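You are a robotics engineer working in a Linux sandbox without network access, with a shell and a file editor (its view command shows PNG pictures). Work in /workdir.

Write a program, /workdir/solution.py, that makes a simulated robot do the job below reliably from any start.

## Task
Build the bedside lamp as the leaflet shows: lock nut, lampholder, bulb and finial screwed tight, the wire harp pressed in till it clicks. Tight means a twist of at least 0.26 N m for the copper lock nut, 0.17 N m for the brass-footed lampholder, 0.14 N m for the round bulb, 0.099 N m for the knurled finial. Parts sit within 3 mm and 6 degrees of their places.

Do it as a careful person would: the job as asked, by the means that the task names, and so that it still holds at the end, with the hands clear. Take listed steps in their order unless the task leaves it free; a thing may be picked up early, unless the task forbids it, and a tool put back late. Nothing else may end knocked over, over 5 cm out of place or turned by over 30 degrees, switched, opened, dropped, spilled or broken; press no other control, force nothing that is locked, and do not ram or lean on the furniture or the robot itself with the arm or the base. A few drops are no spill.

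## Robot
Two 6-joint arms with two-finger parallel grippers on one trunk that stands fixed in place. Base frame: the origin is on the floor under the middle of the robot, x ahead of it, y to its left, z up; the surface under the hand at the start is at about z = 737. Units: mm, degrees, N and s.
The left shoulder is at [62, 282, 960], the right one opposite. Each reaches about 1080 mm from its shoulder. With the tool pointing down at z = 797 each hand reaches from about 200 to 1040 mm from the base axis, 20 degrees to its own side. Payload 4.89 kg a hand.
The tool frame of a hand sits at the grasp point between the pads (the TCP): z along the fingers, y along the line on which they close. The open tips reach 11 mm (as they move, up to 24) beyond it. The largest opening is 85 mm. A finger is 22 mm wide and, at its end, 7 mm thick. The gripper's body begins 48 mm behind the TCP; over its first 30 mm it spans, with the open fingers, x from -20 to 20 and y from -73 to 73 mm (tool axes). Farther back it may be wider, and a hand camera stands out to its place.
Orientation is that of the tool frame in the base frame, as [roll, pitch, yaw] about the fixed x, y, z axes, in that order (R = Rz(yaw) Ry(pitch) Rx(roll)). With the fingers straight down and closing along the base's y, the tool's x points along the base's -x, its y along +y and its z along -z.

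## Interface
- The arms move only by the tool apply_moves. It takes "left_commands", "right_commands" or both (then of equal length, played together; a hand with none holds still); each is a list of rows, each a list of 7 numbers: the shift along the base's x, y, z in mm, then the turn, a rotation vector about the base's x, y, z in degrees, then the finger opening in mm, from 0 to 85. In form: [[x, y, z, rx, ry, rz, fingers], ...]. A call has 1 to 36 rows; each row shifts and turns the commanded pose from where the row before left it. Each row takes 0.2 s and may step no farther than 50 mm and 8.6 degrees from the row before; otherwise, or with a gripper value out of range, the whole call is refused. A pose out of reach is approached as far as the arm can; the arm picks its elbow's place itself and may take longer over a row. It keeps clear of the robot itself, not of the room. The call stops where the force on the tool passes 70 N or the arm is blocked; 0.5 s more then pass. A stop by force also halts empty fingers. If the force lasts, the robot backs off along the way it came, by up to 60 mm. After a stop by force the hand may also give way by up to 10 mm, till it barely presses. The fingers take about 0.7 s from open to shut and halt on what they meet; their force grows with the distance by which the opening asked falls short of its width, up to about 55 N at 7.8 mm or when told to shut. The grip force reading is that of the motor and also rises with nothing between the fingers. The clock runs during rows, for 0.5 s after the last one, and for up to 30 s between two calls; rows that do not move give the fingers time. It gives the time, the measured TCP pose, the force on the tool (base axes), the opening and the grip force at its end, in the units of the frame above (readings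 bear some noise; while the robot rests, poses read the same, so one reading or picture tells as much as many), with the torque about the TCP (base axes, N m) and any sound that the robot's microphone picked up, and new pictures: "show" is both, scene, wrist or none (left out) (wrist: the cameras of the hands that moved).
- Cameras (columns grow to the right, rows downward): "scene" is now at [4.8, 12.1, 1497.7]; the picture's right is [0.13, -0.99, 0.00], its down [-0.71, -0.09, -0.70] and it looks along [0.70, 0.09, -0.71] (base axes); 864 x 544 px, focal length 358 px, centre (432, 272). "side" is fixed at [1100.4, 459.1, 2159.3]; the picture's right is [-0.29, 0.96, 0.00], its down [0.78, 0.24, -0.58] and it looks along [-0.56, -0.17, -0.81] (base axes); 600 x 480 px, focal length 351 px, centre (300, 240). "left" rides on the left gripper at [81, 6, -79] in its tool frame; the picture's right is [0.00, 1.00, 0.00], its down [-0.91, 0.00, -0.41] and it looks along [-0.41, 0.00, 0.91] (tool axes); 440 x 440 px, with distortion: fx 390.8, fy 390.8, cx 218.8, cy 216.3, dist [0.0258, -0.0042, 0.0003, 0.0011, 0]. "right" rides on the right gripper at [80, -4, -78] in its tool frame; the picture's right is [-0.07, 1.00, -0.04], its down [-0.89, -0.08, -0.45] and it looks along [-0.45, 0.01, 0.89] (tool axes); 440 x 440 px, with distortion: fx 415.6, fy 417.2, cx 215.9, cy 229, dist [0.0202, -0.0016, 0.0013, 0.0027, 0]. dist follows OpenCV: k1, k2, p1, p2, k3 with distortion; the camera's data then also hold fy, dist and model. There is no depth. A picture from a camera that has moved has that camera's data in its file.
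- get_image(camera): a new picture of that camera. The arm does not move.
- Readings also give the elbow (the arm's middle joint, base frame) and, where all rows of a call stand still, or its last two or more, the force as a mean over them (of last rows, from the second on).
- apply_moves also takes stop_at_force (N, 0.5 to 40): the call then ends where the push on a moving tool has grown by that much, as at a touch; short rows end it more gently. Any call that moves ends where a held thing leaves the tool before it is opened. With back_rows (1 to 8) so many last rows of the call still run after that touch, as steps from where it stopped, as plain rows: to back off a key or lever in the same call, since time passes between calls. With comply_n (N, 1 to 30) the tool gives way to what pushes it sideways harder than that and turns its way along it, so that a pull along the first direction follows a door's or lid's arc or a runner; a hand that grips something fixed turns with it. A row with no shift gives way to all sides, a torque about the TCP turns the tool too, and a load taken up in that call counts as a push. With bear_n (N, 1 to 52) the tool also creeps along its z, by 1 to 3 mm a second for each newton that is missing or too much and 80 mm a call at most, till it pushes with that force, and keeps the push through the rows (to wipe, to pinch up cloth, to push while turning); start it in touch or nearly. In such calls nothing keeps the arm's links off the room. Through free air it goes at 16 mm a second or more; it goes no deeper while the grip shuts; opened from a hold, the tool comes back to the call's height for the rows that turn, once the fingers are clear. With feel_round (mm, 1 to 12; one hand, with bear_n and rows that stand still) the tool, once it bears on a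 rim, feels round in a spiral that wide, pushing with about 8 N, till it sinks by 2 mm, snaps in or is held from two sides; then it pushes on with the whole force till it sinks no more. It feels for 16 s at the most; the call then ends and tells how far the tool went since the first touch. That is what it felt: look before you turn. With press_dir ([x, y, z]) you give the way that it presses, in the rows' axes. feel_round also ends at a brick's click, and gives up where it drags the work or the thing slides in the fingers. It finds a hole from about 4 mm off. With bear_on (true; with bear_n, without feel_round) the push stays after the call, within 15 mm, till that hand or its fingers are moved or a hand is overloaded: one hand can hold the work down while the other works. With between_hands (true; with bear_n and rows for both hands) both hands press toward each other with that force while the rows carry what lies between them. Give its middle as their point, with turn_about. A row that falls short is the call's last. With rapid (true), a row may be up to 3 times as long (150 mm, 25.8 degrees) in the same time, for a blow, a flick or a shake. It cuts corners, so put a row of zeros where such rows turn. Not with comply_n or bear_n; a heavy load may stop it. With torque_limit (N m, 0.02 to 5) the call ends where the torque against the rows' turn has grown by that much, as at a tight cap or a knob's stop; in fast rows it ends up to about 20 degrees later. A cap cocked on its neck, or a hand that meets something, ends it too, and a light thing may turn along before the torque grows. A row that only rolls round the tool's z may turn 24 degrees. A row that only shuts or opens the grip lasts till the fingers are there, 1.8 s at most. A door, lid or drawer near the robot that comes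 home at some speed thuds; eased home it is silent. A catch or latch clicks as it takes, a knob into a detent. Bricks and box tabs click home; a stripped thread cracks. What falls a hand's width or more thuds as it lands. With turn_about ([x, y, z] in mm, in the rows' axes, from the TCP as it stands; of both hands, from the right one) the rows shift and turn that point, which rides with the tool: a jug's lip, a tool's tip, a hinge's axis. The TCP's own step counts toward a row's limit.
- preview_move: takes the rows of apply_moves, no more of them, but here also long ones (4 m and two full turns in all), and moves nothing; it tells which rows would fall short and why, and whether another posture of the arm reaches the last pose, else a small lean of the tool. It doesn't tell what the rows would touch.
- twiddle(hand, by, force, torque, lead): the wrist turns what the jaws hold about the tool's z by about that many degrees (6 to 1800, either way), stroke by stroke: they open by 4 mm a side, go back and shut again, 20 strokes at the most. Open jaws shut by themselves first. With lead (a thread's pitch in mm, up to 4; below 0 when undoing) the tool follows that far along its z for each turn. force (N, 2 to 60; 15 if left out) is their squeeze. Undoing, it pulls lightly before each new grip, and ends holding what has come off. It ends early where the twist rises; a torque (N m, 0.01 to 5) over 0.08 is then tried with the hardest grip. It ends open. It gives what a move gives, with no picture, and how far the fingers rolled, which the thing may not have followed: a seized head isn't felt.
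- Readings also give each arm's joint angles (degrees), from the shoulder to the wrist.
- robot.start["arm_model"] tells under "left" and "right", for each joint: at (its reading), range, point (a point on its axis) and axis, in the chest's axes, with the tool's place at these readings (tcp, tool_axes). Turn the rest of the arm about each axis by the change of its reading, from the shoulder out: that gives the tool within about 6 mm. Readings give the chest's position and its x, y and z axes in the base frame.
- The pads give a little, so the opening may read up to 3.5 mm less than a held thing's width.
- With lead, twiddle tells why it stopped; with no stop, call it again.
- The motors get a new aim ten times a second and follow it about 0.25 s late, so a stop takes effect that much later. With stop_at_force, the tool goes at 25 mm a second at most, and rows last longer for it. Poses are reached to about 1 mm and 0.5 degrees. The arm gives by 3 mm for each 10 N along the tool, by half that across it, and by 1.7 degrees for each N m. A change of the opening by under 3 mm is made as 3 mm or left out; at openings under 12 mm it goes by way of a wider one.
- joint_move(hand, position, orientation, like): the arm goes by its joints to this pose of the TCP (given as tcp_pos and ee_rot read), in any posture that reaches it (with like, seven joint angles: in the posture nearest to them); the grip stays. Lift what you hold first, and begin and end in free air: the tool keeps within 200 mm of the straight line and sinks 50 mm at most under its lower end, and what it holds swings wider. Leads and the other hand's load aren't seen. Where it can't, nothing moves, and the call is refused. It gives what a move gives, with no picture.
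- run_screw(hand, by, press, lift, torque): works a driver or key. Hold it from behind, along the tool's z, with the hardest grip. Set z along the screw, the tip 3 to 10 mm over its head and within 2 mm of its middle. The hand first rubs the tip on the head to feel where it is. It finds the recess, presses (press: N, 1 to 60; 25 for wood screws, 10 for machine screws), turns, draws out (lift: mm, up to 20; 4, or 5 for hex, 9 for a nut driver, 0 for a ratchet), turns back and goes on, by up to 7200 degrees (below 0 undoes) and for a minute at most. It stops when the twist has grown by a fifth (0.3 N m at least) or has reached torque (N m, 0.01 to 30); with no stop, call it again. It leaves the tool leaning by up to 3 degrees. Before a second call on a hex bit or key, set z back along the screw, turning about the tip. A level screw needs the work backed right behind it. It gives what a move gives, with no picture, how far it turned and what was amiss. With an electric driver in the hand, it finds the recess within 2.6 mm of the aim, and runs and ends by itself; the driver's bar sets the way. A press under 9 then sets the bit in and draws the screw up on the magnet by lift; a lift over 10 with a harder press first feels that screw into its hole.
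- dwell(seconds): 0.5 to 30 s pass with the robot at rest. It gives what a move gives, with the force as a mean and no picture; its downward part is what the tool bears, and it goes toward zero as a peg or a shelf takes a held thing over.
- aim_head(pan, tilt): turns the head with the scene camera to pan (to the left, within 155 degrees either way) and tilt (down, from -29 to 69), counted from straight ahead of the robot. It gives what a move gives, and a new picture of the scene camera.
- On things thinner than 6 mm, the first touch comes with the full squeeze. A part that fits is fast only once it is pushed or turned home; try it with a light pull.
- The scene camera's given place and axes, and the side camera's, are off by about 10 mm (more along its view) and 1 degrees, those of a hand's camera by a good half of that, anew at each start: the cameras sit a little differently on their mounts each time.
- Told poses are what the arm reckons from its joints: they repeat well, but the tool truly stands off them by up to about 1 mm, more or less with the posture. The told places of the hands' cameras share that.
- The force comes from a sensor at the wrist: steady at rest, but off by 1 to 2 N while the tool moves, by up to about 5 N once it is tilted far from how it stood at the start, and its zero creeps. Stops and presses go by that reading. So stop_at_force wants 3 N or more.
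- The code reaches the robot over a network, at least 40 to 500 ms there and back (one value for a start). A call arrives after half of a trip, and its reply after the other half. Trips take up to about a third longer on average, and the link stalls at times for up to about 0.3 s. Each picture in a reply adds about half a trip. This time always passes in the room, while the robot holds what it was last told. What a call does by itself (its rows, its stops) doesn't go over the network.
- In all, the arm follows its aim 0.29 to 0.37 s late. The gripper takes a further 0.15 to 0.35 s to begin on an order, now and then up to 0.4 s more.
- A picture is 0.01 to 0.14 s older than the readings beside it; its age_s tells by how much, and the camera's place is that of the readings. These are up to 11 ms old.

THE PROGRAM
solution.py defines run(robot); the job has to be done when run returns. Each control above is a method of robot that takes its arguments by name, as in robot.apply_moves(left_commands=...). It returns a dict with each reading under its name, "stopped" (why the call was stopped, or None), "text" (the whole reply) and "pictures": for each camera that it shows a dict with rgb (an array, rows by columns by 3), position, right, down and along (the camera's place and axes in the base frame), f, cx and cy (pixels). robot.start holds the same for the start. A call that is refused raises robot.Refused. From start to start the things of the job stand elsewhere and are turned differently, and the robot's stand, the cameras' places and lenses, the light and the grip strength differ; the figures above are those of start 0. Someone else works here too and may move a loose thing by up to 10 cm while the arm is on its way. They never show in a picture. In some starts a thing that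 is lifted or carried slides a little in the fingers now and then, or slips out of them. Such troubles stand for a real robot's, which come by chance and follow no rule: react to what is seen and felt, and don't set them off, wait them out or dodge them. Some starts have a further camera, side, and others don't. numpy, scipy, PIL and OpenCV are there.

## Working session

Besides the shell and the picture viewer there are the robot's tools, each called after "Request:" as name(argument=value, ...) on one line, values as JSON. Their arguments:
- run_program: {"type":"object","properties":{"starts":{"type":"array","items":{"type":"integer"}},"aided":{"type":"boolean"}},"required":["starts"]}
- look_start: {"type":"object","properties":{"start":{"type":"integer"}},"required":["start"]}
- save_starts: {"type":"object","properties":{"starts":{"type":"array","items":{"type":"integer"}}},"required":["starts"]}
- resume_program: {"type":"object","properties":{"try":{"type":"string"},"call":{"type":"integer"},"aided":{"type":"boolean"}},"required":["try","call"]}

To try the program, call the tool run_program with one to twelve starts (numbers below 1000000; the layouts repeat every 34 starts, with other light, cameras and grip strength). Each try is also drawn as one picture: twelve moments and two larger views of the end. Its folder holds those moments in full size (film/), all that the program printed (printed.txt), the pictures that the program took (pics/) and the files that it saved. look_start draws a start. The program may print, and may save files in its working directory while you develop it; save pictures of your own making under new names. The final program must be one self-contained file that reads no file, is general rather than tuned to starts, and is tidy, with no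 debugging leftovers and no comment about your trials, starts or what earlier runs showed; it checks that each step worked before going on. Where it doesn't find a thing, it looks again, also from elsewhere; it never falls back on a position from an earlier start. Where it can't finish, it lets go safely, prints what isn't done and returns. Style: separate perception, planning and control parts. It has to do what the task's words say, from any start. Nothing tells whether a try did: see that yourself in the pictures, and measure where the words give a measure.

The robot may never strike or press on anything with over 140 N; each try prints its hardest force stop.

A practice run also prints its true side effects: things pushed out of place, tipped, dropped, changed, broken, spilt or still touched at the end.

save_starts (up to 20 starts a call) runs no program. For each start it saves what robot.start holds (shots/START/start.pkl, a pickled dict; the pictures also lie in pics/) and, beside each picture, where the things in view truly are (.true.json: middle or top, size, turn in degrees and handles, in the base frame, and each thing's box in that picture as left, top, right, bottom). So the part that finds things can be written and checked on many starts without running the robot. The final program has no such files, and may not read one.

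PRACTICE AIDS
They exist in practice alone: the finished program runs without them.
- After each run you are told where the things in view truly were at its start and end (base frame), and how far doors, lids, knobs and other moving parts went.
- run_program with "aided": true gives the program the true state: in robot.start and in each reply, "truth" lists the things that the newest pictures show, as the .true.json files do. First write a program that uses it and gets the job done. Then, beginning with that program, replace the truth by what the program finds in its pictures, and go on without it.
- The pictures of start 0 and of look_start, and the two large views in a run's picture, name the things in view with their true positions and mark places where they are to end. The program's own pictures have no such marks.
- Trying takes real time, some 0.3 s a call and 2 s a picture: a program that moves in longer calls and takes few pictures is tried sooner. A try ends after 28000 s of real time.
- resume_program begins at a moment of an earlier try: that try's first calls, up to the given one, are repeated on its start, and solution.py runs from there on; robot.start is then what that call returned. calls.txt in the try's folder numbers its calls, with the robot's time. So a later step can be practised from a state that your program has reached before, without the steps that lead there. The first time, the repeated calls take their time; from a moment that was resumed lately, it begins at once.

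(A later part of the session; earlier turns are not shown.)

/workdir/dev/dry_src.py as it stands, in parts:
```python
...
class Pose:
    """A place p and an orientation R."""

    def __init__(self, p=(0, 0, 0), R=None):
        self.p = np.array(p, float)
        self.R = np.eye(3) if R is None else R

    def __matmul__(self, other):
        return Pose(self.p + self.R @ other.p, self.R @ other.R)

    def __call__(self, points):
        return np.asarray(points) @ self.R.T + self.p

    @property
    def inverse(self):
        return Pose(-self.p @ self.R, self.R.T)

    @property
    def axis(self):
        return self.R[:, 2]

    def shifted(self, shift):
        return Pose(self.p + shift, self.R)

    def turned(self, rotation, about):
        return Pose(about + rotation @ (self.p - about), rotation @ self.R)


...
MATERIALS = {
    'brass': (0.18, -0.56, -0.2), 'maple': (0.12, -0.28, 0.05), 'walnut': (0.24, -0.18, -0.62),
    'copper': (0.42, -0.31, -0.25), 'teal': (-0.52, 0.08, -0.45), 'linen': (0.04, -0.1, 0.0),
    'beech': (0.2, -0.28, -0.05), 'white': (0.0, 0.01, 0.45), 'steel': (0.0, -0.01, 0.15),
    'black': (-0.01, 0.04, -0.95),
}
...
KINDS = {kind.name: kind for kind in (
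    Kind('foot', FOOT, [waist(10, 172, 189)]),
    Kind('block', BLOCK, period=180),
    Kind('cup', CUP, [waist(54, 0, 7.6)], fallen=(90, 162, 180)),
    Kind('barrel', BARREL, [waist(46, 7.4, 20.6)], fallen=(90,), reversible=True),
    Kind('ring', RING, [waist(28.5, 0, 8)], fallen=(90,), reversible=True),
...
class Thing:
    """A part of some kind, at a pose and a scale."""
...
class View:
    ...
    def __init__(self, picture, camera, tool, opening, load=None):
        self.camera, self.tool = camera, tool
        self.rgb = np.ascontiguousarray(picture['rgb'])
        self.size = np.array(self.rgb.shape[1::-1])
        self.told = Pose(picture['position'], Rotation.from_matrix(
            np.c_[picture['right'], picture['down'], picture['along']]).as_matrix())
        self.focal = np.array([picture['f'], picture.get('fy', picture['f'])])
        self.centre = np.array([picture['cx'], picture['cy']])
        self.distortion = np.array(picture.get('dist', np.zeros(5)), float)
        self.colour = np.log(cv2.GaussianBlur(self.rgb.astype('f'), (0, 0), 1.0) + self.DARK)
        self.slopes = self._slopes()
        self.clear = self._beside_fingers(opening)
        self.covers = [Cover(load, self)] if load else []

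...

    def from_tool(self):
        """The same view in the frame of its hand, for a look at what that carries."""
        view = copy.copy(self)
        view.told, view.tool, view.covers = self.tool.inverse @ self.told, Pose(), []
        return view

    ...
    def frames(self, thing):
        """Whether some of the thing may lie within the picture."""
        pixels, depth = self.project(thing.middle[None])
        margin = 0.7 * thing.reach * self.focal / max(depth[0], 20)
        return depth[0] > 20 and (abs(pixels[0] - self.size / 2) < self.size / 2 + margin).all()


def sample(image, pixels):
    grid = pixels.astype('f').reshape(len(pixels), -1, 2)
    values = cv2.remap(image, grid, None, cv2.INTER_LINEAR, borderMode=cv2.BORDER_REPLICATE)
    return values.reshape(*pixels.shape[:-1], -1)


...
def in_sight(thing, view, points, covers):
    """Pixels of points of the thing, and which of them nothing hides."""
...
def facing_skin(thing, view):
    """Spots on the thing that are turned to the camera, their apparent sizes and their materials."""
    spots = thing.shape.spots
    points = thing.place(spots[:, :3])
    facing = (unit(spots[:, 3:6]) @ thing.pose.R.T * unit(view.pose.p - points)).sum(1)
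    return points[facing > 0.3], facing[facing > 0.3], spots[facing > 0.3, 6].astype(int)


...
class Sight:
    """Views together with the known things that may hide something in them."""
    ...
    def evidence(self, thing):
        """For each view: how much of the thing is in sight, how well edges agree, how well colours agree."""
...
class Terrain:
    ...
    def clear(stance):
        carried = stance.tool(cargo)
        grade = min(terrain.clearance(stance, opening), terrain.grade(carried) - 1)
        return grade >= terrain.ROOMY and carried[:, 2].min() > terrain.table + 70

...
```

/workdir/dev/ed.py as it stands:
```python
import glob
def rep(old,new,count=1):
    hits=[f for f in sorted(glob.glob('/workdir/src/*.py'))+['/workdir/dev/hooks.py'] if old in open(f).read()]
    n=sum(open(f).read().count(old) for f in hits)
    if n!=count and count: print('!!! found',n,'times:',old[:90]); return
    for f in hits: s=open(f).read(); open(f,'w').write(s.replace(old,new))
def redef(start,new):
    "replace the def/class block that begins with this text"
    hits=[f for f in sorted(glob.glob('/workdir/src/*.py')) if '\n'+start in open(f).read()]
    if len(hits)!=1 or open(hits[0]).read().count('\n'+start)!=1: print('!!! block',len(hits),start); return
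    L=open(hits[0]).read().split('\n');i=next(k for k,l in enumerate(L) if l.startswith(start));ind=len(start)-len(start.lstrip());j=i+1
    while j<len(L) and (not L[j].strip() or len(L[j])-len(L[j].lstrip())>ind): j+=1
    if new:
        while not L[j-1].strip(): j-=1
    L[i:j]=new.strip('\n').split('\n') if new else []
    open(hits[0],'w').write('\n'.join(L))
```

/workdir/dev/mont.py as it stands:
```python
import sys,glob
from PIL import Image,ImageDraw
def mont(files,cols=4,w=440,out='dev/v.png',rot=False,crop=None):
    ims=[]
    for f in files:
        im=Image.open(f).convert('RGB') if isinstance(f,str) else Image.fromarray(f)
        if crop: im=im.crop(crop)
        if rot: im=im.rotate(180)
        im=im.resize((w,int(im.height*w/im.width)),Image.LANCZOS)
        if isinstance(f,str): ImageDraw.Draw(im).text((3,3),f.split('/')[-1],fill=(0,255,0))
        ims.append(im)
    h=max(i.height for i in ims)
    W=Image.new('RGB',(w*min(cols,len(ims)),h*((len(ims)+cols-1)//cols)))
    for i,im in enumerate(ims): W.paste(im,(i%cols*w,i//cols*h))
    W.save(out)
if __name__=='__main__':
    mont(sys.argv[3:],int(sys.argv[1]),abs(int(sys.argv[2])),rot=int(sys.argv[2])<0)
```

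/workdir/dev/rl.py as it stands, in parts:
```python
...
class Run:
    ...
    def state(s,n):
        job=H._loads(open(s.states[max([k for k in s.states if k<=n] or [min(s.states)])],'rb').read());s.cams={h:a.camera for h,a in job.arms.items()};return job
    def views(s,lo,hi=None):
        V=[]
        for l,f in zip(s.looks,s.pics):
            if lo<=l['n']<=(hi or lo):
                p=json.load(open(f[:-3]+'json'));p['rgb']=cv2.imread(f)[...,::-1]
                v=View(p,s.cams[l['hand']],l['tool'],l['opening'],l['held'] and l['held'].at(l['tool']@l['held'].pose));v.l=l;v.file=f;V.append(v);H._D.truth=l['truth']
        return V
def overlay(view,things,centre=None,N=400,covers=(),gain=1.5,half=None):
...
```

```bash
cd /workdir && sed -n 302,470p src/20_perception.py
```

```text
        return total / weight

    def track(self, thing, freedom, good=0.4, tries=10):
        """Like fit, but also from other starts within the freedom until a fit is good; with its backing."""
        fitted = self.fit(thing, freedom)
        best = (self.backing(fitted) + 0.02, fitted)
        chance = np.random.default_rng(0).normal(size=(tries, 6)) * np.r_[freedom.shift, freedom.turn]
        for jump in [np.zeros(6), *chance]:
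            pivot = thing.middle if freedom.pivot is None else freedom.pivot
            start = thing.pose.turned(turn(freedom.axes @ jump[3:]), pivot).shifted(freedom.axes @ jump[:3])
            fitted = self.fit(thing.at(start), freedom, (12, 6, 3, 1.5))
            best = max(best, (self.backing(fitted), fitted), key=first)
            if best[0] > good:
                break
        return best

    def score(self, thing):
        """How sure it is that the thing is there, from 0 to about 0.7."""
        shares, edges, colours = self.evidence(thing).T
        return (shares * np.maximum(edges, 0) * colours).sum() / (shares.sum() + 0.15)


def robust_step(slopes, gaps, weights, tolerance, moved):
    """Least squares that discounts stray gaps, with a unit prior on the sum of all steps."""
    step = np.zeros(slopes.shape[1])
    for width in (3 * tolerance, 1.5 * tolerance, tolerance, tolerance):
        weighted = slopes.T * (weights / (1 + ((gaps - slopes @ step) / width) ** 2) ** 2)
        step = np.linalg.solve(weighted @ slopes + np.eye(len(step)), weighted @ gaps - moved)
    return step


def calibrate(camera, views):
    """Finds the camera's mounting error from spots seen in several views; returns the spots in space."""
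    sift = cv2.SIFT_create(900, contrastThreshold=0.015)
    spots = []
    for view in views:
        grey = cv2.cvtColor(view.rgb, cv2.COLOR_RGB2GRAY)
        grey = cv2.convertScaleAbs(grey, alpha=200 / max(np.percentile(grey, 99), 20))
        keys, marks = sift.detectAndCompute(grey, cv2.erode(view.clear, np.ones((25, 25))))
        if len(keys) > 8:
            spots.append((view.told, view.rays(np.array([key.pt for key in keys]) - 0.25), marks))
    pairs = [(i, j, spots[i][1][best.queryIdx], spots[j][1][best.trainIdx])
             for i, j in itertools.combinations(range(len(spots)), 2) if length(spots[i][0].p - spots[j][0].p) > 30
             for best, second in cv2.BFMatcher().knnMatch(spots[i][2], spots[j][2], k=2)
             if best.distance < 0.72 * second.distance]
    if len(pairs) < 40:
        return np.zeros((0, 3))
    first, second, rays_a, rays_b = map(np.array, zip(*pairs))
    axes, places = np.array([s[0].R for s in spots]), np.array([s[0].p for s in spots])

    def crossing(error):
        """By how many pixels each pair of rays misses, where it crosses and how far ahead."""
        R, p = axes @ turn(error[3:]), places + axes @ error[:3]
        a, b = np.einsum('nij,nj->ni', R[first], rays_a), np.einsum('nij,nj->ni', R[second], rays_b)
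        normal, base = np.cross(a, b), p[second] - p[first]
        size = length(normal) + 1e-9
        ta, tb = ((np.cross(base, ray) * normal).sum(1) / size ** 2 for ray in (b, a))
        miss = (base * normal).sum(1) / size / np.hypot(ta, tb) * views[0].focal[0]
        return miss, p[first] + a * ta[:, None], np.minimum(ta, tb)

    error = np.zeros(6)
    miss, _, ahead = crossing(error)
    likely = (abs(miss) < 25) & (ahead > 80)
    for tolerance in (4, 1.2, 0.4):
        error = least_squares(lambda e: np.r_[crossing(e)[0][likely], e / [20, 20, 25, 2, 2, 2]],
                              error, loss='cauchy', f_scale=tolerance).x
    camera.mount = Pose(error[:3], turn(error[3:]))
    miss, points, ahead = crossing(error)
    return points[(abs(miss) < 0.6) & (ahead > 80)]


def hues(colour):
    """Log colours as log(red/green), log(blue/green) and log brightness."""
    return colour @ np.array([[1, 0, 0.33], [-1, -1, 0.5], [0, 1, 0.17]], 'f')


def balance(camera, views):
    """Takes the commonest near-neutral colour in the views, the mat's, for the camera's grey."""
    colours = np.vstack([cv2.blur(view.colour, (5, 5))[::6, ::6][view.clear[::6, ::6] > 0] for view in views])
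    tints = hues(colours)[:, :2]
    near = cdist(tints[::len(tints) // 200], tints) < 0.04
    votes = near.sum(1) * np.exp(-(length(tints[::len(tints) // 200]) / 0.4) ** 2)
    camera.grey = np.median(colours[near[votes.argmax()]], axis=0)


def agreement(seen, paints):
    """How well hues agree with materials, from 0 to 1. Gloss and shade change a tint's strength most."""
    wanted = np.array(list(MATERIALS.values()), 'f')[paints]
    off = seen - wanted
    strength = length(wanted[..., :2])
    paler = (off[..., :2] * wanted[..., :2]).sum(-1) / strength
    other = (off[..., :2] ** 2).sum(-1) - paler ** 2
    distance = paler ** 2 / (0.045 ** 2 + (0.3 * strength) ** 2) + other / (0.03 + 0.05 * strength) ** 2
    return np.exp(-(distance + (off[..., 2] / 0.45) ** 2) / 8)


def resting_axes(kind, tilts):
    """The orientations to try for a kind that rests at these tilts."""
    for tilt in tilts:
        period = (kind.period or 1) if tilt in (0, 180) else 360
        step = np.clip(450 / kind.shape.reach, 6, 30) * (2 if kind.rolls else 1)
        for yaw in np.arange(0, period, step):
            yield turn(Z * yaw) @ turn(X * tilt)


def evenly(weights, count):
    """Indices of so many samples, spread by their weights."""
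    return np.searchsorted(np.cumsum(weights), (np.arange(count) + 0.5) / count * weights.sum())


class Scanner:
    """Slides the look that a resting thing would have over one view, tile by tile, at half size."""

    TILE, PAD, DIRECTIONS = 44, 110, 12

    def __init__(self, view):
        self.view = view
        su, sv = view.slopes
        tensor = np.dstack([(su * su - sv * sv).sum(2), (2 * su * sv).sum(2), (su * su + sv * sv).sum(2) + 1])
        tensor = cv2.GaussianBlur(tensor, (0, 0), 1.0)[::2, ::2]
        clear = view.clear[::2, ::2]
        angles = np.arange(self.DIRECTIONS) * 2 * np.pi / self.DIRECTIONS
        maps = [np.maximum((tensor[..., 0] * np.cos(a) + tensor[..., 1] * np.sin(a)) / tensor[..., 2], -0.6)
                for a in angles]
        maps += [agreement(view.tones[::2, ::2], paint) for paint in range(len(MATERIALS))]
        padded = np.pad(np.array(maps, 'f') * clear, ((0, 0), (self.PAD,) * 2, (self.PAD,) * 2))
        self.maps = padded[:, self.PAD:-self.PAD, self.PAD:-self.PAD]
        self.windows = np.lib.stride_tricks.sliding_window_view(padded, (self.TILE,) * 2, (1, 2))

    def blank(self, thing):
        """Leaves out what a known thing accounts for."""
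        pixels = self.view.project(thing.points)[0]
        u, v = (pixels[self.view.shows(pixels)] / 2).round().astype(int).T
        taken = np.zeros(self.maps.shape[1:], np.uint8)
        taken[v, u] = 1
        self.maps[:self.DIRECTIONS] *= 1 - cv2.erode(cv2.dilate(taken, np.ones((5, 5))), np.ones((3, 3)))

    def tiles(self, kind):
        """Corners of the tiles that hold both edges and the kind's main colour."""
        paint = np.bincount(kind.shape.spots[:, 6].astype(int)).argmax()
        busy = cv2.dilate(cv2.blur(self.maps[:self.DIRECTIONS].max(0), (7, 7)), np.ones((5, 5)))
        hope = cv2.blur(self.maps[self.DIRECTIONS + paint], (5, 5)) * busy
        return [np.array([u, v]) for v in range(0, hope.shape[0], self.TILE) for u in range(0, hope.shape[1], self.TILE)
                if hope[v:v + self.TILE, u:u + self.TILE].max() > 0.17]

    def guesses(self, kind, scene, tilts):
        """The best match, with its merit, in each tile that shows a wanted part of the table."""
        found = []
        things = [Thing(kind, Pose(R=R), scene.scale).resting(Z * scene.table) for R in resting_axes(kind, tilts)]
        height = things[0].place(kind.shape.spots[:, :3])[:, 2].mean()
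        for corner in self.tiles(kind):
            spot = self.view.on_level(2 * corner + self.TILE, height)[0]
            if scene.may_hold_parts(spot, 70):
                matches = [self.match(thing.at(thing.pose.shifted(level(spot)))) for thing in things]
                found.append(max(matches, key=first))
        return [(merit, thing) for merit, thing in found if merit > 0.03 and scene.may_hold_parts(thing.middle)]

    def match(self, thing):
        view = self.view
        edges = facing_edges(thing, view)
        sight = unit(thing.pose.inverse(view.pose.p))
        edges = edges[evenly(length(edges[:, 3:6] - np.outer(edges[:, 3:6] @ sight, sight)), 64)]
        points, areas, paints = facing_skin(thing, view)
        chosen = evenly(areas, 20)
        ends = thing.place(np.vstack([edges[:, :3], edges[:, :3] + edges[:, 3:6]]))
        pixels = view.project(np.vstack([ends, points[chosen]]))[0]
        along = pixels[64:128] - pixels[:64]
        layers = np.round(np.arctan2(-along[:, 0], along[:, 1]) / np.pi * self.DIRECTIONS).astype(int) % self.DIRECTIONS
        u, v = np.clip(np.round(pixels / 2).astype(int) - self.TILE // 2 + self.PAD, 0, min(self.windows.shape[1:3]) - 1).T
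```

```bash
cd /workdir && cat dev/rl.py; cat dev/lg.sh; ls dev
```

```text
"""load a hooked run: R=Run('017_start40'); R.views(lo,hi), R.state(n)"""
import sys,glob,os,json,time,re
sys.path.insert(0,'/workdir/dev')
from mont import mont
_src=''.join(open(f).read() for f in sorted(glob.glob('/workdir/src/*.py')))+open('/workdir/dev/hooks.py').read()
open(f'/tmp/hk{os.getpid()}.py','w').write(_src);os.replace(f'/tmp/hk{os.getpid()}.py','/workdir/dev/hooked.py')
from hooked import *
import hooked as H
cv2.setNumThreads(1)
np.set_printoptions(suppress=True,precision=2,linewidth=170)
class Run:
    def __init__(s,name):
        s.dir=glob.glob(f'/workdir/runs/{name}')[0];s.name=s.dir.split('/')[-1];s.looks=H._loads(open(s.dir+'/looks.pk','rb').read())
        s.pics=sorted((f for f in glob.glob(s.dir+'/pics/*.png') if '/000_' not in f),key=lambda f:int(f.split('/')[-1].split('_')[0]))
        s.states={int(re.search(r'state(\d+)',f).group(1)):f for f in glob.glob(s.dir+'/state*.pk')}
        s.cams={h:Camera() for h in SIDES}
    def state(s,n):
        job=H._loads(open(s.states[max([k for k in s.states if k<=n] or [min(s.states)])],'rb').read());s.cams={h:a.camera for h,a in job.arms.items()};return job
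    def views(s,lo,hi=None):
        V=[]
        for l,f in zip(s.looks,s.pics):
            if lo<=l['n']<=(hi or lo):
                p=json.load(open(f[:-3]+'json'));p['rgb']=cv2.imread(f)[...,::-1]
                v=View(p,s.cams[l['hand']],l['tool'],l['opening'],l['held'] and l['held'].at(l['tool']@l['held'].pose));v.l=l;v.file=f;V.append(v);H._D.truth=l['truth']
        return V
def overlay(view,things,centre=None,N=400,covers=(),gain=1.5,half=None):
    th=things[0] if things else None;px,d=view.project((th.middle if centre is None else np.array(centre,float))[None]);half=(half or th.reach*1.15)*view.focal[0]/d[0];z=N/2/half
    M=np.array([[-z,0,N/2+z*px[0,0]],[0,-z,N/2+z*px[0,1]]])
    im=cv2.warpAffine(view.rgb,M,(N,N),flags=cv2.INTER_CUBIC);im=np.clip(255*(im/255.)**(1/gain),0,255).astype('u1')
    for t,c in zip(things,itertools.cycle([(255,0,255),(0,255,0),(0,128,255)])):
        for p in Outline(t,view,covers).pixels@M[:,:2].T+M[:,2]:
            u,v=int(round(p[0])),int(round(p[1]))
            if 0<u<N-1 and 0<v<N-1: im[v-1:v+1,u-1:u+1]=c
    return im
def truth(view,name): return [t for t in view.l['truth'] if H._NAMES.get(t['name'])==name]
#!/bin/sh
# lg.sh RUN LO HI [a]   (a: with moves)
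awk -v lo=$2 -v hi=$3 '$1+0>=lo && $1+0<=hi && $1~/^[0-9]/' /workdir/runs/$1/log.txt | grep -v '< look' | if [ "$4" = a ]; then cat; else grep -Ev '^[0-9]+ [0-9]+ +[lr] ?[0-9]+ d\[[^S]*N *$'; fi | sed -E 's/^([0-9]+) [0-9]+ +/\1 /; s/ \([0-4]\.[0-9]s\)//; s/force on the tool changed.*/touch/' | cut -c1-${W:-190}
ba0.py
base0.py
build.py
built.py
cal005.pkl
col.pkl
d1.py
d2.py
data.py
dry.py
dry_src.py
ed.py
exp_survey.py
hooked.py
hooks.py
lay.py
lg.py
lg.sh
mont.py
ortho.py
pr.py
py
rep.sh
rl.py
t1.py
t10.py
t11.py
t2.py
t3.py
t4.py
t5.py
t6.py
t7.py
t8.py
t9.py
tab.py
tune.py
tw.sh
v.png
v1.png
```

```bash
cd /workdir && cat > /tmp/e.py <<'E'
import sys; sys.path.insert(0,'/workdir/dev')
from ed import *
rep("""        self.colour = np.log(cv2.GaussianBlur(self.rgb.astype('f'), (0, 0), 1.0) + self.DARK)
""","")
rep("""    def from_tool(self):
""","""    @property
    def colour(self):
        return np.log(cv2.GaussianBlur(self.rgb.astype('f'), (0, 0), 1.0) + self.DARK)

    def from_tool(self):
""")
rep("""    TILE, PAD, DIRECTIONS = 44, 110, 12
""","""    TILE, PAD, DIRECTIONS = 44, 110, 12
    FULL = 127  # the value in its maps that stands for a perfect match
""")
rep("""        padded = np.pad(np.array(maps, 'f') * clear, ((0, 0), (self.PAD,) * 2, (self.PAD,) * 2))
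        self.maps = padded[:, self.PAD:-self.PAD, self.PAD:-self.PAD]
""","""        padded = np.zeros((len(maps), *np.add(clear.shape, 2 * self.PAD)), np.int8)
        self.maps = padded[:, self.PAD:-self.PAD, self.PAD:-self.PAD]
        self.maps[:] = np.round(np.array(maps, 'f') * clear * self.FULL)
""")
rep("""        self.maps[:self.DIRECTIONS] *= 1 - cv2.erode(cv2.dilate(taken, np.ones((5, 5))), np.ones((3, 3)))
""","""        self.maps[:self.DIRECTIONS] *= cv2.erode(cv2.dilate(taken, np.ones((5, 5))), np.ones((3, 3))) == 0
""")
rep("""        busy = cv2.dilate(cv2.blur(self.maps[:self.DIRECTIONS].max(0), (7, 7)), np.ones((5, 5)))
        hope = cv2.blur(self.maps[self.DIRECTIONS + paint], (5, 5)) * busy
""","""        busy = cv2.dilate(cv2.blur(self.maps[:self.DIRECTIONS].max(0) / self.FULL, (7, 7)), np.ones((5, 5)))
        hope = cv2.blur(self.maps[self.DIRECTIONS + paint] / self.FULL, (5, 5)) * busy
""")
rep("""        u, v = np.clip(np.round(pixels / 2).astype(int) - self.TILE // 2 + self.PAD, 0, min(self.windows.shape[1:3]) - 1).T
        merit = (self.windows[layers, v[:64], u[:64]].mean(0)
                 * self.windows[self.DIRECTIONS + paints[chosen], v[128:], u[128:]].mean(0))
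""","""        corners = np.round(pixels / 2).astype(int) - self.TILE // 2 + self.PAD
        u, v = np.clip(corners, 0, min(self.windows.shape[1:3]) - 1).T
        merit = (self.windows[layers, v[:64], u[:64]].mean(0)
                 * self.windows[self.DIRECTIONS + paints[chosen], v[128:], u[128:]].mean(0)) / self.FULL ** 2
""")
E
python3 /tmp/e.py; dev/py dev/mem.py 023_start44 | cut -c1-110 | head -14; W=170 dev/lg.sh 023_start49 0 420 | grep -n -i -E "cone|SNAG" | head -40
```

```text
python 10 MB peak 10
libs 89 MB peak 89
models 115 MB peak 115
state 127 MB peak 142
views 222 MB peak 222
doubtful ['bulb', 'finial']
survey 335 MB peak 363
36.434861892
leaflet mid[1101.62  229.48  887.38] tilt59.7 dir178
block mid[912.78 -98.77 755.99] tilt0.0 dir92
foot mid[838.52 114.79 830.71] tilt0.0 dir0 ERR[-0.48 -0.21 -0.29] Ttilt0 Tyaw0.0
shade mid[886.58 321.95 786.67] tilt0.0 dir33 ERR[-0.42 -0.05  0.67] Ttilt0 Tyaw-87.0
harp mid[913.32 -70.44 809.38] tilt1.7 dir-88 ERR[-0.68  0.56  0.38] Ttilt1 Tyaw-88.0
cup mid[725.23 -88.82 746.59] tilt0.0 dir0 ERR[-0.77  0.18 -0.41] Ttilt0 Tyaw-1.0
9:38 < find cone 0.15 cone mid[939.9 136.1 745.2] tilt0.0 dir0 ERR[-0.1 0.1 -0.8] Ttilt0 Tyaw46.0
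18:38 > confirm ['cone', 'bulb']
19:44 < find cone 0.15 cone mid[940 136.8 746.2] tilt0.0 dir0 ERR[0 0.8 0.2] Ttilt0 Tyaw46.0
22:88 < find cone 0.25 cone mid[855 485.9 754] tilt88.1 dir93 ERR[-85 349.9 8] Ttilt0 Tyaw46.0
23:88 > confirm ['cone']
24:94 < find cone 0.17 cone mid[967.9 466.8 754] tilt88.1 dir-86 ERR[27.9 330.8 8] Ttilt0 Tyaw46.0
25:94 < find cone 0.08 cone mid[875.5 -209.2 754] tilt89.7 dir97 ERR[-64.5 -345.2 8] Ttilt0 Tyaw46.0
26:99 < find cone 0.13 cone mid[602.8 -278.9 754] tilt85.8 dir-178 ERR[-337.2 -414.9 8] Ttilt0 Tyaw46.0
27:99 > confirm ['cone']
28:105 < find cone 0.13 cone mid[584.7 -163 749.6] tilt118.5 dir-178 ERR[-355.3 -299 3.6] Ttilt0 Tyaw46.0
29:105 < find cone 0.10 cone mid[599.9 -200.3 754] tilt90.5 dir4 ERR[-340.1 -336.3 8] Ttilt0 Tyaw46.0
30:109 < find cone 0.16 cone mid[994.4 -324.7 749.7] tilt117.7 dir111 ERR[54.4 -460.7 3.7] Ttilt0 Tyaw46.0
31:109 > confirm ['cone']
32:115 < find cone 0.11 cone mid[1121.1 -318.5 749.7] tilt117.3 dir98 ERR[181.1 -454.5 3.7] Ttilt0 Tyaw46.0
33:115 < find cone 0.13 cone mid[1061 -301.9 749.7] tilt118.1 dir94 ERR[121 -437.9 3.7] Ttilt0 Tyaw46.0
34:115 > confirm ['cone']
35:121 < find cone 0.08 cone mid[1064.8 -303.7 749.7] tilt118.5 dir95 ERR[124.8 -439.7 3.7] Ttilt0 Tyaw46.0
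36:121 < find cone 0.14 cone mid[767.9 -224.3 749.7] tilt118.4 dir-88 ERR[-172.1 -360.3 3.7] Ttilt0 Tyaw46.0
37:121 > confirm ['cone']
38:127 < find cone 0.14 cone mid[886.3 -206.2 754] tilt88.0 dir92 ERR[-53.7 -342.2 8] Ttilt0 Tyaw46.0
39:131 < find cone 0.00 None
40:135 < find cone 0.13 cone mid[820.8 49.9 749.7] tilt118.2 dir-69 ERR[-119.2 -86.1 3.7] Ttilt0 Tyaw46.0
41:135 > confirm ['cone']
42:142 < find cone 0.07 cone mid[927.4 121.6 754] tilt90.4 dir-81 ERR[-12.6 -14.4 8] Ttilt0 Tyaw46.0
43:142 < find cone 0.11 cone mid[643.9 -206.4 749.7] tilt111.6 dir92 ERR[-296.1 -342.4 3.7] Ttilt0 Tyaw46.0
44:147 < find cone 0.19 cone mid[878.5 -195 749.7] tilt117.4 dir92 ERR[-61.5 -331 3.7] Ttilt0 Tyaw46.0
45:147 > confirm ['cone']
46:153 < find cone 0.13 cone mid[938.2 -202.7 754] tilt86.4 dir-88 ERR[-1.8 -338.7 8] Ttilt0 Tyaw46.0
47:153 < find cone 0.16 cone mid[945 -192.7 749.7] tilt117.4 dir92 ERR[5 -328.7 3.7] Ttilt0 Tyaw46.0
48:153 > confirm ['cone']
49:159 < find cone 0.15 cone mid[989 -253.7 749.7] tilt118.3 dir-178 ERR[49 -389.7 3.7] Ttilt0 Tyaw46.0
50:159 < find cone 0.12 cone mid[1055.2 -128.6 749.7] tilt118.0 dir-110 ERR[115.2 -264.6 3.7] Ttilt0 Tyaw46.0
51:159 > confirm ['cone']
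52:165 < find cone 0.09 cone mid[1055.8 -130 749.7] tilt118.0 dir-105 ERR[115.8 -266 3.7] Ttilt0 Tyaw46.0
53:169 < find cone 0.00 None
54:174 < find cone 0.10 cone mid[593.4 -20.4 754] tilt92.0 dir1 ERR[-346.6 -156.4 8] Ttilt0 Tyaw46.0
55:178 < find cone 0.07 cone mid[971.2 128 749.7] tilt118.0 dir153 ERR[31.2 -8 3.7] Ttilt0 Tyaw46.0
56:182 < find cone 0.00 None
57:186 < find cone 0.16 cone mid[572.3 310.4 749.7] tilt111.5 dir-178 ERR[-367.7 174.4 3.7] Ttilt0 Tyaw46.0
58:186 > confirm ['cone']
```

```bash
cd /workdir && cat > /tmp/a.py <<'E'
from rl import *
R=Run('023_start49');job=R.state(2000);sc=job.scene
th=Thing(KINDS['cone'],Pose(np.array([940,136,sc.table])),sc.scale)
V=[v for v in R.views(0,44) if v.frames(th)]
ims=[]
print(MATERIALS, {h:c.grey for h,c in R.cams.items()})
for v in V:
    s=Sight([v],[]);e=s.evidence(th)
    p,a,pa=facing_skin(th,v);px,seen=in_sight(th,v,p,[])
    if seen.sum()>3:
        print(v.l['n'],v.l['hand'],e,np.median(sample(v.tones,px[seen]),axis=0),np.median(sample(v.rgb,px[seen]),axis=0))
        ims.append(overlay(v,[],th.middle,N=250,half=70,gain=1.0))
mont(ims[:8],4)
E
dev/py /tmp/a.py; cat dev/mont.py
```

```text
{'brass': (0.18, -0.56, -0.2), 'maple': (0.12, -0.28, 0.05), 'walnut': (0.24, -0.18, -0.62), 'copper': (0.42, -0.31, -0.25), 'teal': (-0.52, 0.08, -0.45), 'linen': (0.04, -0.1, 0.0), 'beech': (0.2, -0.28, -0.05), 'white': (0.0, 0.01, 0.45), 'steel': (0.0, -0.01, 0.15), 'black': (-0.01, 0.04, -0.95)} {'left': array([4.73, 4.7 , 4.59], dtype=float32), 'right': array([4.86, 4.76, 4.7 ], dtype=float32)}
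3 right [[1.   0.81 0.19]] [ 0.22 -0.38 -0.82] [50. 34. 18.]
11 right [[0.03 0.71 0.15]] [ 0.16 -0.31 -1.4 ] [23.  16.5  9. ]
13 right [[1.  0.8 0.2]] [ 0.21 -0.37 -0.85] [54. 37. 20.]
15 right [[1.   0.76 0.27]] [ 0.21 -0.34 -0.84] [53. 36. 20.]
17 right [[1.   0.54 0.12]] [ 0.21 -0.43 -0.71] [66.  45.5 21. ]
19 right [[1.   0.82 0.17]] [ 0.23 -0.39 -0.84] [53. 36. 20.]
22 left [[1.   0.79 0.2 ]] [ 0.23 -0.37 -0.83] [56. 40. 21.]
30 left [[1.   0.65 0.24]] [ 0.22 -0.36 -0.95] [27.5 18.5  7.5]
32 left [[1.  0.8 0.2]] [ 0.23 -0.37 -0.8 ] [48. 36. 19.]
34 left [[1.   0.78 0.2 ]] [ 0.23 -0.38 -0.9 ] [48. 34. 17.]
36 left [[1.   0.56 0.17]] [ 0.23 -0.41 -0.79] [54. 39. 19.]
38 left [[1.   0.78 0.23]] [ 0.22 -0.35 -0.78] [60. 44. 25.]
40 left [[1.   0.69 0.17]] [ 0.24 -0.38 -0.76] [36.  26.5 12. ]
42 left [[1.   0.59 0.31]] [ 0.22 -0.33 -1.09] [21.  12.5  5. ]
44 left [[1.   0.64 0.18]] [ 0.24 -0.4  -0.82] [34. 23. 10.]
import sys,glob
from PIL import Image,ImageDraw
def mont(files,cols=4,w=440,out='dev/v.png',rot=False,crop=None):
    ims=[]
    for f in files:
        im=Image.open(f).convert('RGB') if isinstance(f,str) else Image.fromarray(f)
        if crop: im=im.crop(crop)
        if rot: im=im.rotate(180)
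        im=im.resize((w,int(im.height*w/im.width)),Image.LANCZOS)
        if isinstance(f,str): ImageDraw.Draw(im).text((3,3),f.split('/')[-1],fill=(0,255,0))
        ims.append(im)
    h=max(i.height for i in ims)
    W=Image.new('RGB',(w*min(cols,len(ims)),h*((len(ims)+cols-1)//cols)))
    for i,im in enumerate(ims): W.paste(im,(i%cols*w,i//cols*h))
    W.save(out)
if __name__=='__main__':
    mont(sys.argv[3:],int(sys.argv[1]),abs(int(sys.argv[2])),rot=int(sys.argv[2])<0)
```

View /workdir/dev/v.png

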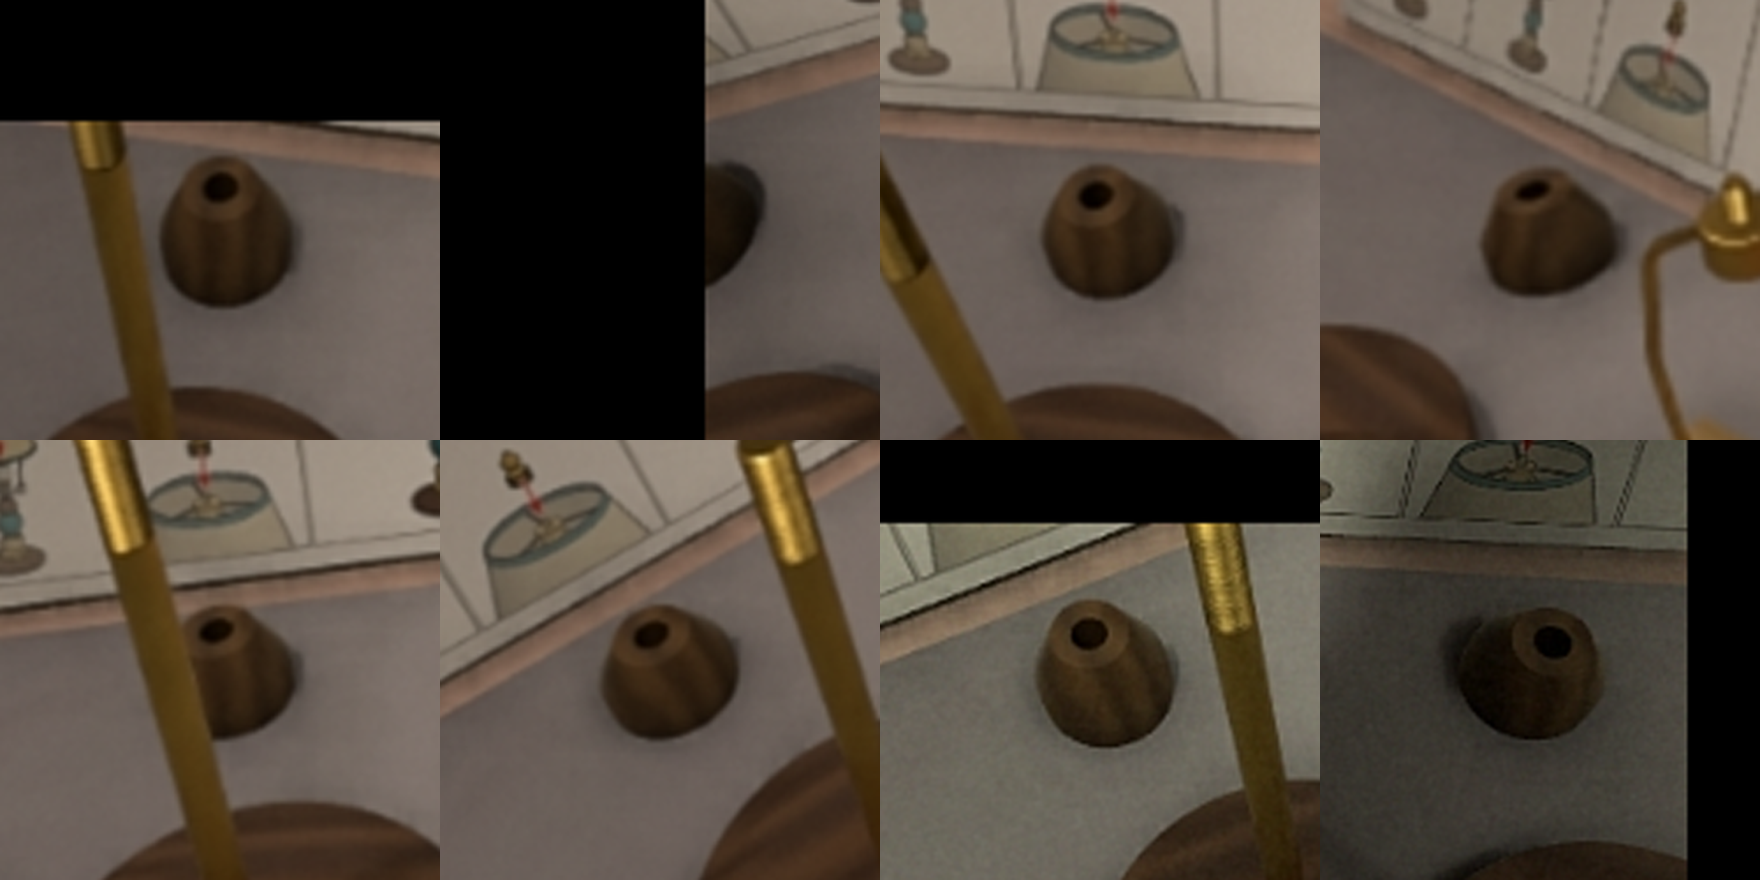

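```bash
cd /workdir && for d in runs/*; do echo -n "$(basename $d):$(ls $d/pics 2>/dev/null| grep -c png) "; done; echo; ls shots | tr '\n' ' '; echo; cat dev/data.py; sed -n 1,60p dev/tune.py; ls runs/023_start45/pics | head -12; cat runs/023_start45/pics/003*.json | head -c 900
```

```text
002_start1:4 004_start0:17 005_start0:37 006_start0:45 007_start0:9 008_start0:10 009_start0:17 010_start0:6 011_start0:10 012_start0:14 013_start0:8 014_start0:19 015_start1:22 015_start2:22 015_start3:22 015_start4:22 016_start10:23 016_start11:23 016_start12:23 016_start13:23 016_start14:23 016_start15:23 016_start16:23 016_start5:23 016_start6:23 016_start7:23 016_start8:23 016_start9:23 017_start40:130 017_start41:130 018_start40:25 018_start41:25 019_start41:44 020_start40:94 020_start41:277 020_start43:89 021_start43:164 022_start43:63 023_start44:112 023_start45:22 023_start46:109 023_start47:22 023_start48:22 023_start49:986 023_start50:22 023_start51:22 023_start52:22 023_start53:152 023_start54:22 023_start55:310 
0 1 10 11 12 13 14 15 16 17 18 19 2 20 21 22 23 24 25 26 27 28 29 3 30 31 32 33 34 35 36 37 38 39 4 5 6 7 8 9 
import sys,glob,pickle,os,time,numpy as np,cv2
sys.path.insert(0,'/workdir/dev')
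np.set_printoptions(suppress=True,precision=2,linewidth=170)
from mont import mont
_src=''.join(open(f).read() for f in sorted(glob.glob('/workdir/src/*.py')))
open(f'/tmp/built{os.getpid()}.py','w').write(_src);os.replace(f'/tmp/built{os.getpid()}.py','/workdir/dev/built.py')
from built import *
import built
NAMES={'round lamp foot':'foot','brass foot cup':'cup','maple barrel':'barrel','brass ring':'ring','glazed ball':'ball','walnut cone':'cone','black neck sleeve':'sleeve','harp saddle':'saddle','linen shade':'shade','copper lock nut':'nut','brass-footed lampholder':'lampholder','round bulb':'bulb','wire harp':'harp','knurled finial':'finial'}
RUNS=[f'runs/015_start{i}' for i in range(1,5)]+[f'runs/016_start{i}' for i in range(5,17)]
def mkview(l,cams):
    h=l['cam'];S=l['state']
    v=View(l['pic'],cams[h],Pose(S[h+'_tcp_pos'],Rotation.from_euler('xyz',S[h+'_ee_rot'],degrees=True).as_matrix()),S[h+'_grip_width']);v.l=l;return v
def load(run,recal=False):
    L=[l for l in pickle.load(open(run+'/log.pkl','rb')) if l['cam'] in('left','right')]
    if '005' in run: L=L[9:]
    cams={h:Camera() for h in('left','right')}
    f=run+'/cal.pkl'
    if recal or not os.path.exists(f):
        V=[mkview(l,cams) for l in L];C={}
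        for h in cams:
            pts=calibrate(cams[h],[v for v in V if v.camera is cams[h]]);C[h]=(cams[h].mount.p,cams[h].mount.R,pts)
        pickle.dump(C,open(f,'wb'))
    C=pickle.load(open(f,'rb'))
    for h in cams: cams[h].mount=Pose(*C[h][:2]);cams[h].spots=C[h][2]
    V=[mkview(l,cams) for l in L]
    for h in cams: balance(cams[h],[v for v in V if v.camera is cams[h] and v.l['tag']!='leaflet'])
    T={}
    for l in L:
        for t in l['truth']:
            if t['name'] in NAMES: T[NAMES[t['name']],tuple(t['centre']) if 'ring' in t['name'] else 0]=t
    return V,[(k[0],t) for k,t in T.items()],cams
def overlay(view,things,centre=None,N=400,covers=(),gain=1.5,half=None):
    th=things[0];px,d=view.project((th.middle if centre is None else centre)[None]);half=(half or th.reach*1.15)*view.focal[0]/d[0];z=N/2/half
    M=np.array([[-z,0,N/2+z*px[0,0]],[0,-z,N/2+z*px[0,1]]])
    im=cv2.warpAffine(view.rgb,M,(N,N),flags=cv2.INTER_CUBIC);im=np.clip(255*(im/255.)**(1/gain),0,255).astype('u1')
    for t in things:
        for p in Outline(t,view,covers).pixels@M[:,:2].T+M[:,2]:
            u,v=int(round(p[0])),int(round(p[1]))
            if 0<u<N-1 and 0<v<N-1: im[v-1:v+1,u-1:u+1]=(255,0,255)
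    return im
def from_truth(n,t,scale,V,yaws=None):
    "fit starting at the true place"
    k=KINDS[n];best=None;S=Sight(V)
    if yaws is None: yaws=range(0,360,20) if t['tilt']>20 else range(0,120,10) if n=='shade' else [t['yaw']]
    for yaw in yaws:
        R=turn(Z*yaw)@turn(Y*(t['tilt'] if t['tilt']>20 else 0));th=Thing(k,Pose(t['centre']-R@k.shape.middle*scale,R),scale)
        e=S.evidence(th);sc=np.average(e[:,1],weights=e[:,0])
        if best is None or sc>best[0]:best=(sc,th)
    return best[1]
from data import *
import re
V,T,cams=load('runs/005_start0')
D=dict(
foot="Shape(lathe([(0,0),(a{62},0),(a,b{11}),(c{48},d{19}),(e{25},22),(r{5},22,'brass'),(r,t{189}),(0,t)],'walnut',sides=40))",
cup="Shape(lathe([(b{5.5},0),(a{27.6},0),(a,c{6.5}),(20,d{10}),(11,12),(b,12)],'brass'))",
barrel="Shape(lathe([(b{5.5},0),(a{19},0),(c{24},d{7}),(c,28-d),(a,28),(b,28)],'maple'))",
ring="Shape(lathe([(b{5.5},0),(a{14.7},0),(a,c{6.8}),(d{13.5},8),(b,8)],'brass'))",
ball="Shape(lathe([(b{5.5},0),*[(r*k{1.0},z) for r,z in arc(a{26},22,0,44)],(b,44)],'teal'))",
cone="Shape(lathe([(b{5.5},0),(a{21},0),(a,c{10}),(d{12},26),(b,26)],'walnut'))",
sleeve="Shape(tube(b{5.5},a{10},0,14,'black'))",nut="Shape(tube(b{5.3},a{11.7},0,10,'copper'))",
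saddle="Shape(tube(b{5.5},a{10},0,c{9},'steel'),box((8,-w{6},0),(l{42},w,h{3}),'steel'),box((-l,-w,0),(-8,w,h),'steel'),*[tube(e{2.6},f{6.3},3,16,'steel',Pose(X*x),sides=20) for x in (-g{36},g)])",
holder="Shape(lathe([(b{5.3},0),(a{12},0),(c{15.4},d{5}),(c,e{9},'white'),(c,42),(f{8},42)],'brass'))",
bulb="Shape(lathe([(0,0),(a{2.5},0),(b{4.6},2.5),(b,13),(c{7},18),(d{7.5},e{24},'white'),*arc(f{22.4},g{48},28.5,g+f-.4,13),(0,g+f)],'steel'))",
finial="Shape(lathe([(a{3},0),(b{8.8},0),(b,c{8}),(d{4},e{12}),(f{6.6},g{17}),(f,h{19}),(0,i{27})],'brass',sides=20))",
harp="Shape(tube(0,a{9},b{115},c{124},'brass',sides=20),tube(0,d{2.8},c,e{135},'brass',sides=12),*[piece for side in (-1,1) for piece in wire([(side*x,0,z) for x,z in ((f{36},26),(g{42.3},h{64}),(i{36},j{98}),(k{30},l{106}),(9,m{119}))],n{2},'brass')])",
block="Shape(box((-a{50},-b{16},0),(c{112},b,d{30}),'beech'))",
shade="Shape(lathe([(a{74.5}-1.5,0),(a,0),(b{73.2},c{5},'linen'),(d{50},e{91},'teal'),(f{49},96),(g{47.5},96)],'teal',sides=48),tube(h{3.4},i{11},j{92}-3,j,'brass',sides=20),*[piece for yaw in (0,120,240) for piece in wire([heading(yaw)*11+Z*k{91},heading(yaw)*48+Z*l{91}],m{1.6},'brass')])")
ims=[];tz=737.0
for n,t in T+[('block',dict(T)['harp'])]:
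    if len(sys.argv)>1 and n not in sys.argv: continue
    P={k:float(v)+.0123 for k,v in re.findall(r'(\w)\{([\d.]+)\}',D[n])};ex=re.sub(r'\{[\d.]+\}','',D[n]);K=list(P);mk=lambda P:eval(ex,{**vars(built),**P})
    W=V[5:] if n=='holder' else V;S=Sight(W)
    th=from_truth('harp' if n=='block' else n,t,1.025,W)
    if t['tilt']<20: th.pose.p[2]=tz+(4.1 if n=='harp' else 0)
    P0=dict(P)
    for it in range(8):
        th=Thing(Kind(n,mk(P)),th.pose,1.025)
        th=S.fit(th,Freedom((3,3,.05) if n!='block' else (3,0,.05),(0,0,10) if t['tilt']<1 or n=='block' else (5,5,10)) if t['tilt']<20 else Freedom((3,3,3),(5,5,5)),(3,2) if it==0 else (1.5,))
        E0=th.shape.edges;th.shape.edges=np.c_[E0,np.arange(len(E0))]
        dE=[(lambda e:(e[:,:3]-E0[:,:3])/1e-2 if len(e)==len(E0) else 0*E0[:,:3])(mk({**P,k:P[k]+(1e-2 if P0[k]>1.2 else 4e-4)}).edges) for k in K];rows=[]
        for v,c in S.of(th):
            o=Outline(th,v)
            if len(o.points)<6: continue
            g,tr=o.gaps(3 if it<3 else 1.5);pu=o.pull();ix=o.edges[:,13].astype(int)
            rows.append(np.c_[np.array([((d[ix]*1.025)@th.pose.R.T*pu).sum(1) for d in dE]).T,pu*[1,1,.05 if t['tilt']<20 else 1],g,tr*o.weights])
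        r=np.vstack(rows);st=robust_step(r[:,:-2],r[:,-2],r[:,-1]/4,.7,np.r_[[(P[k]-P0[k])*(1 if P0[k]>1.2 else 25) for k in K],0,0,0])
        for k,d in zip(K,st):P[k]+=d*(1 if P0[k]>1.2 else .04)
    e=S.evidence(th);print(n,{k:round(float(v),2) for k,v in P.items()},th.middle-t['centre'],th.pose.p[2].round(1),angle_between(th.pose.axis,Z).round(1),np.average(e[:,1],weights=e[:,0]).round(2))
    vs=sorted([v for v in W if v.frames(th)],key=lambda v:-Outline(th,v).weights.sum())
    if n in('shade','harp','block','bulb','finial','foot'): ims+=[overlay(v,[th],N=470) for v in vs[:2]]
if ims: mont(ims,4,470)
000_left.json
000_left.png
000_right.json
000_right.png
000_scene.json
000_scene.png
000_side.json
000_side.png
004_right.json
004_right.png
006_right.json
006_right.pngcat: 'runs/023_start45/pics/003*.json': No such file or directory
```

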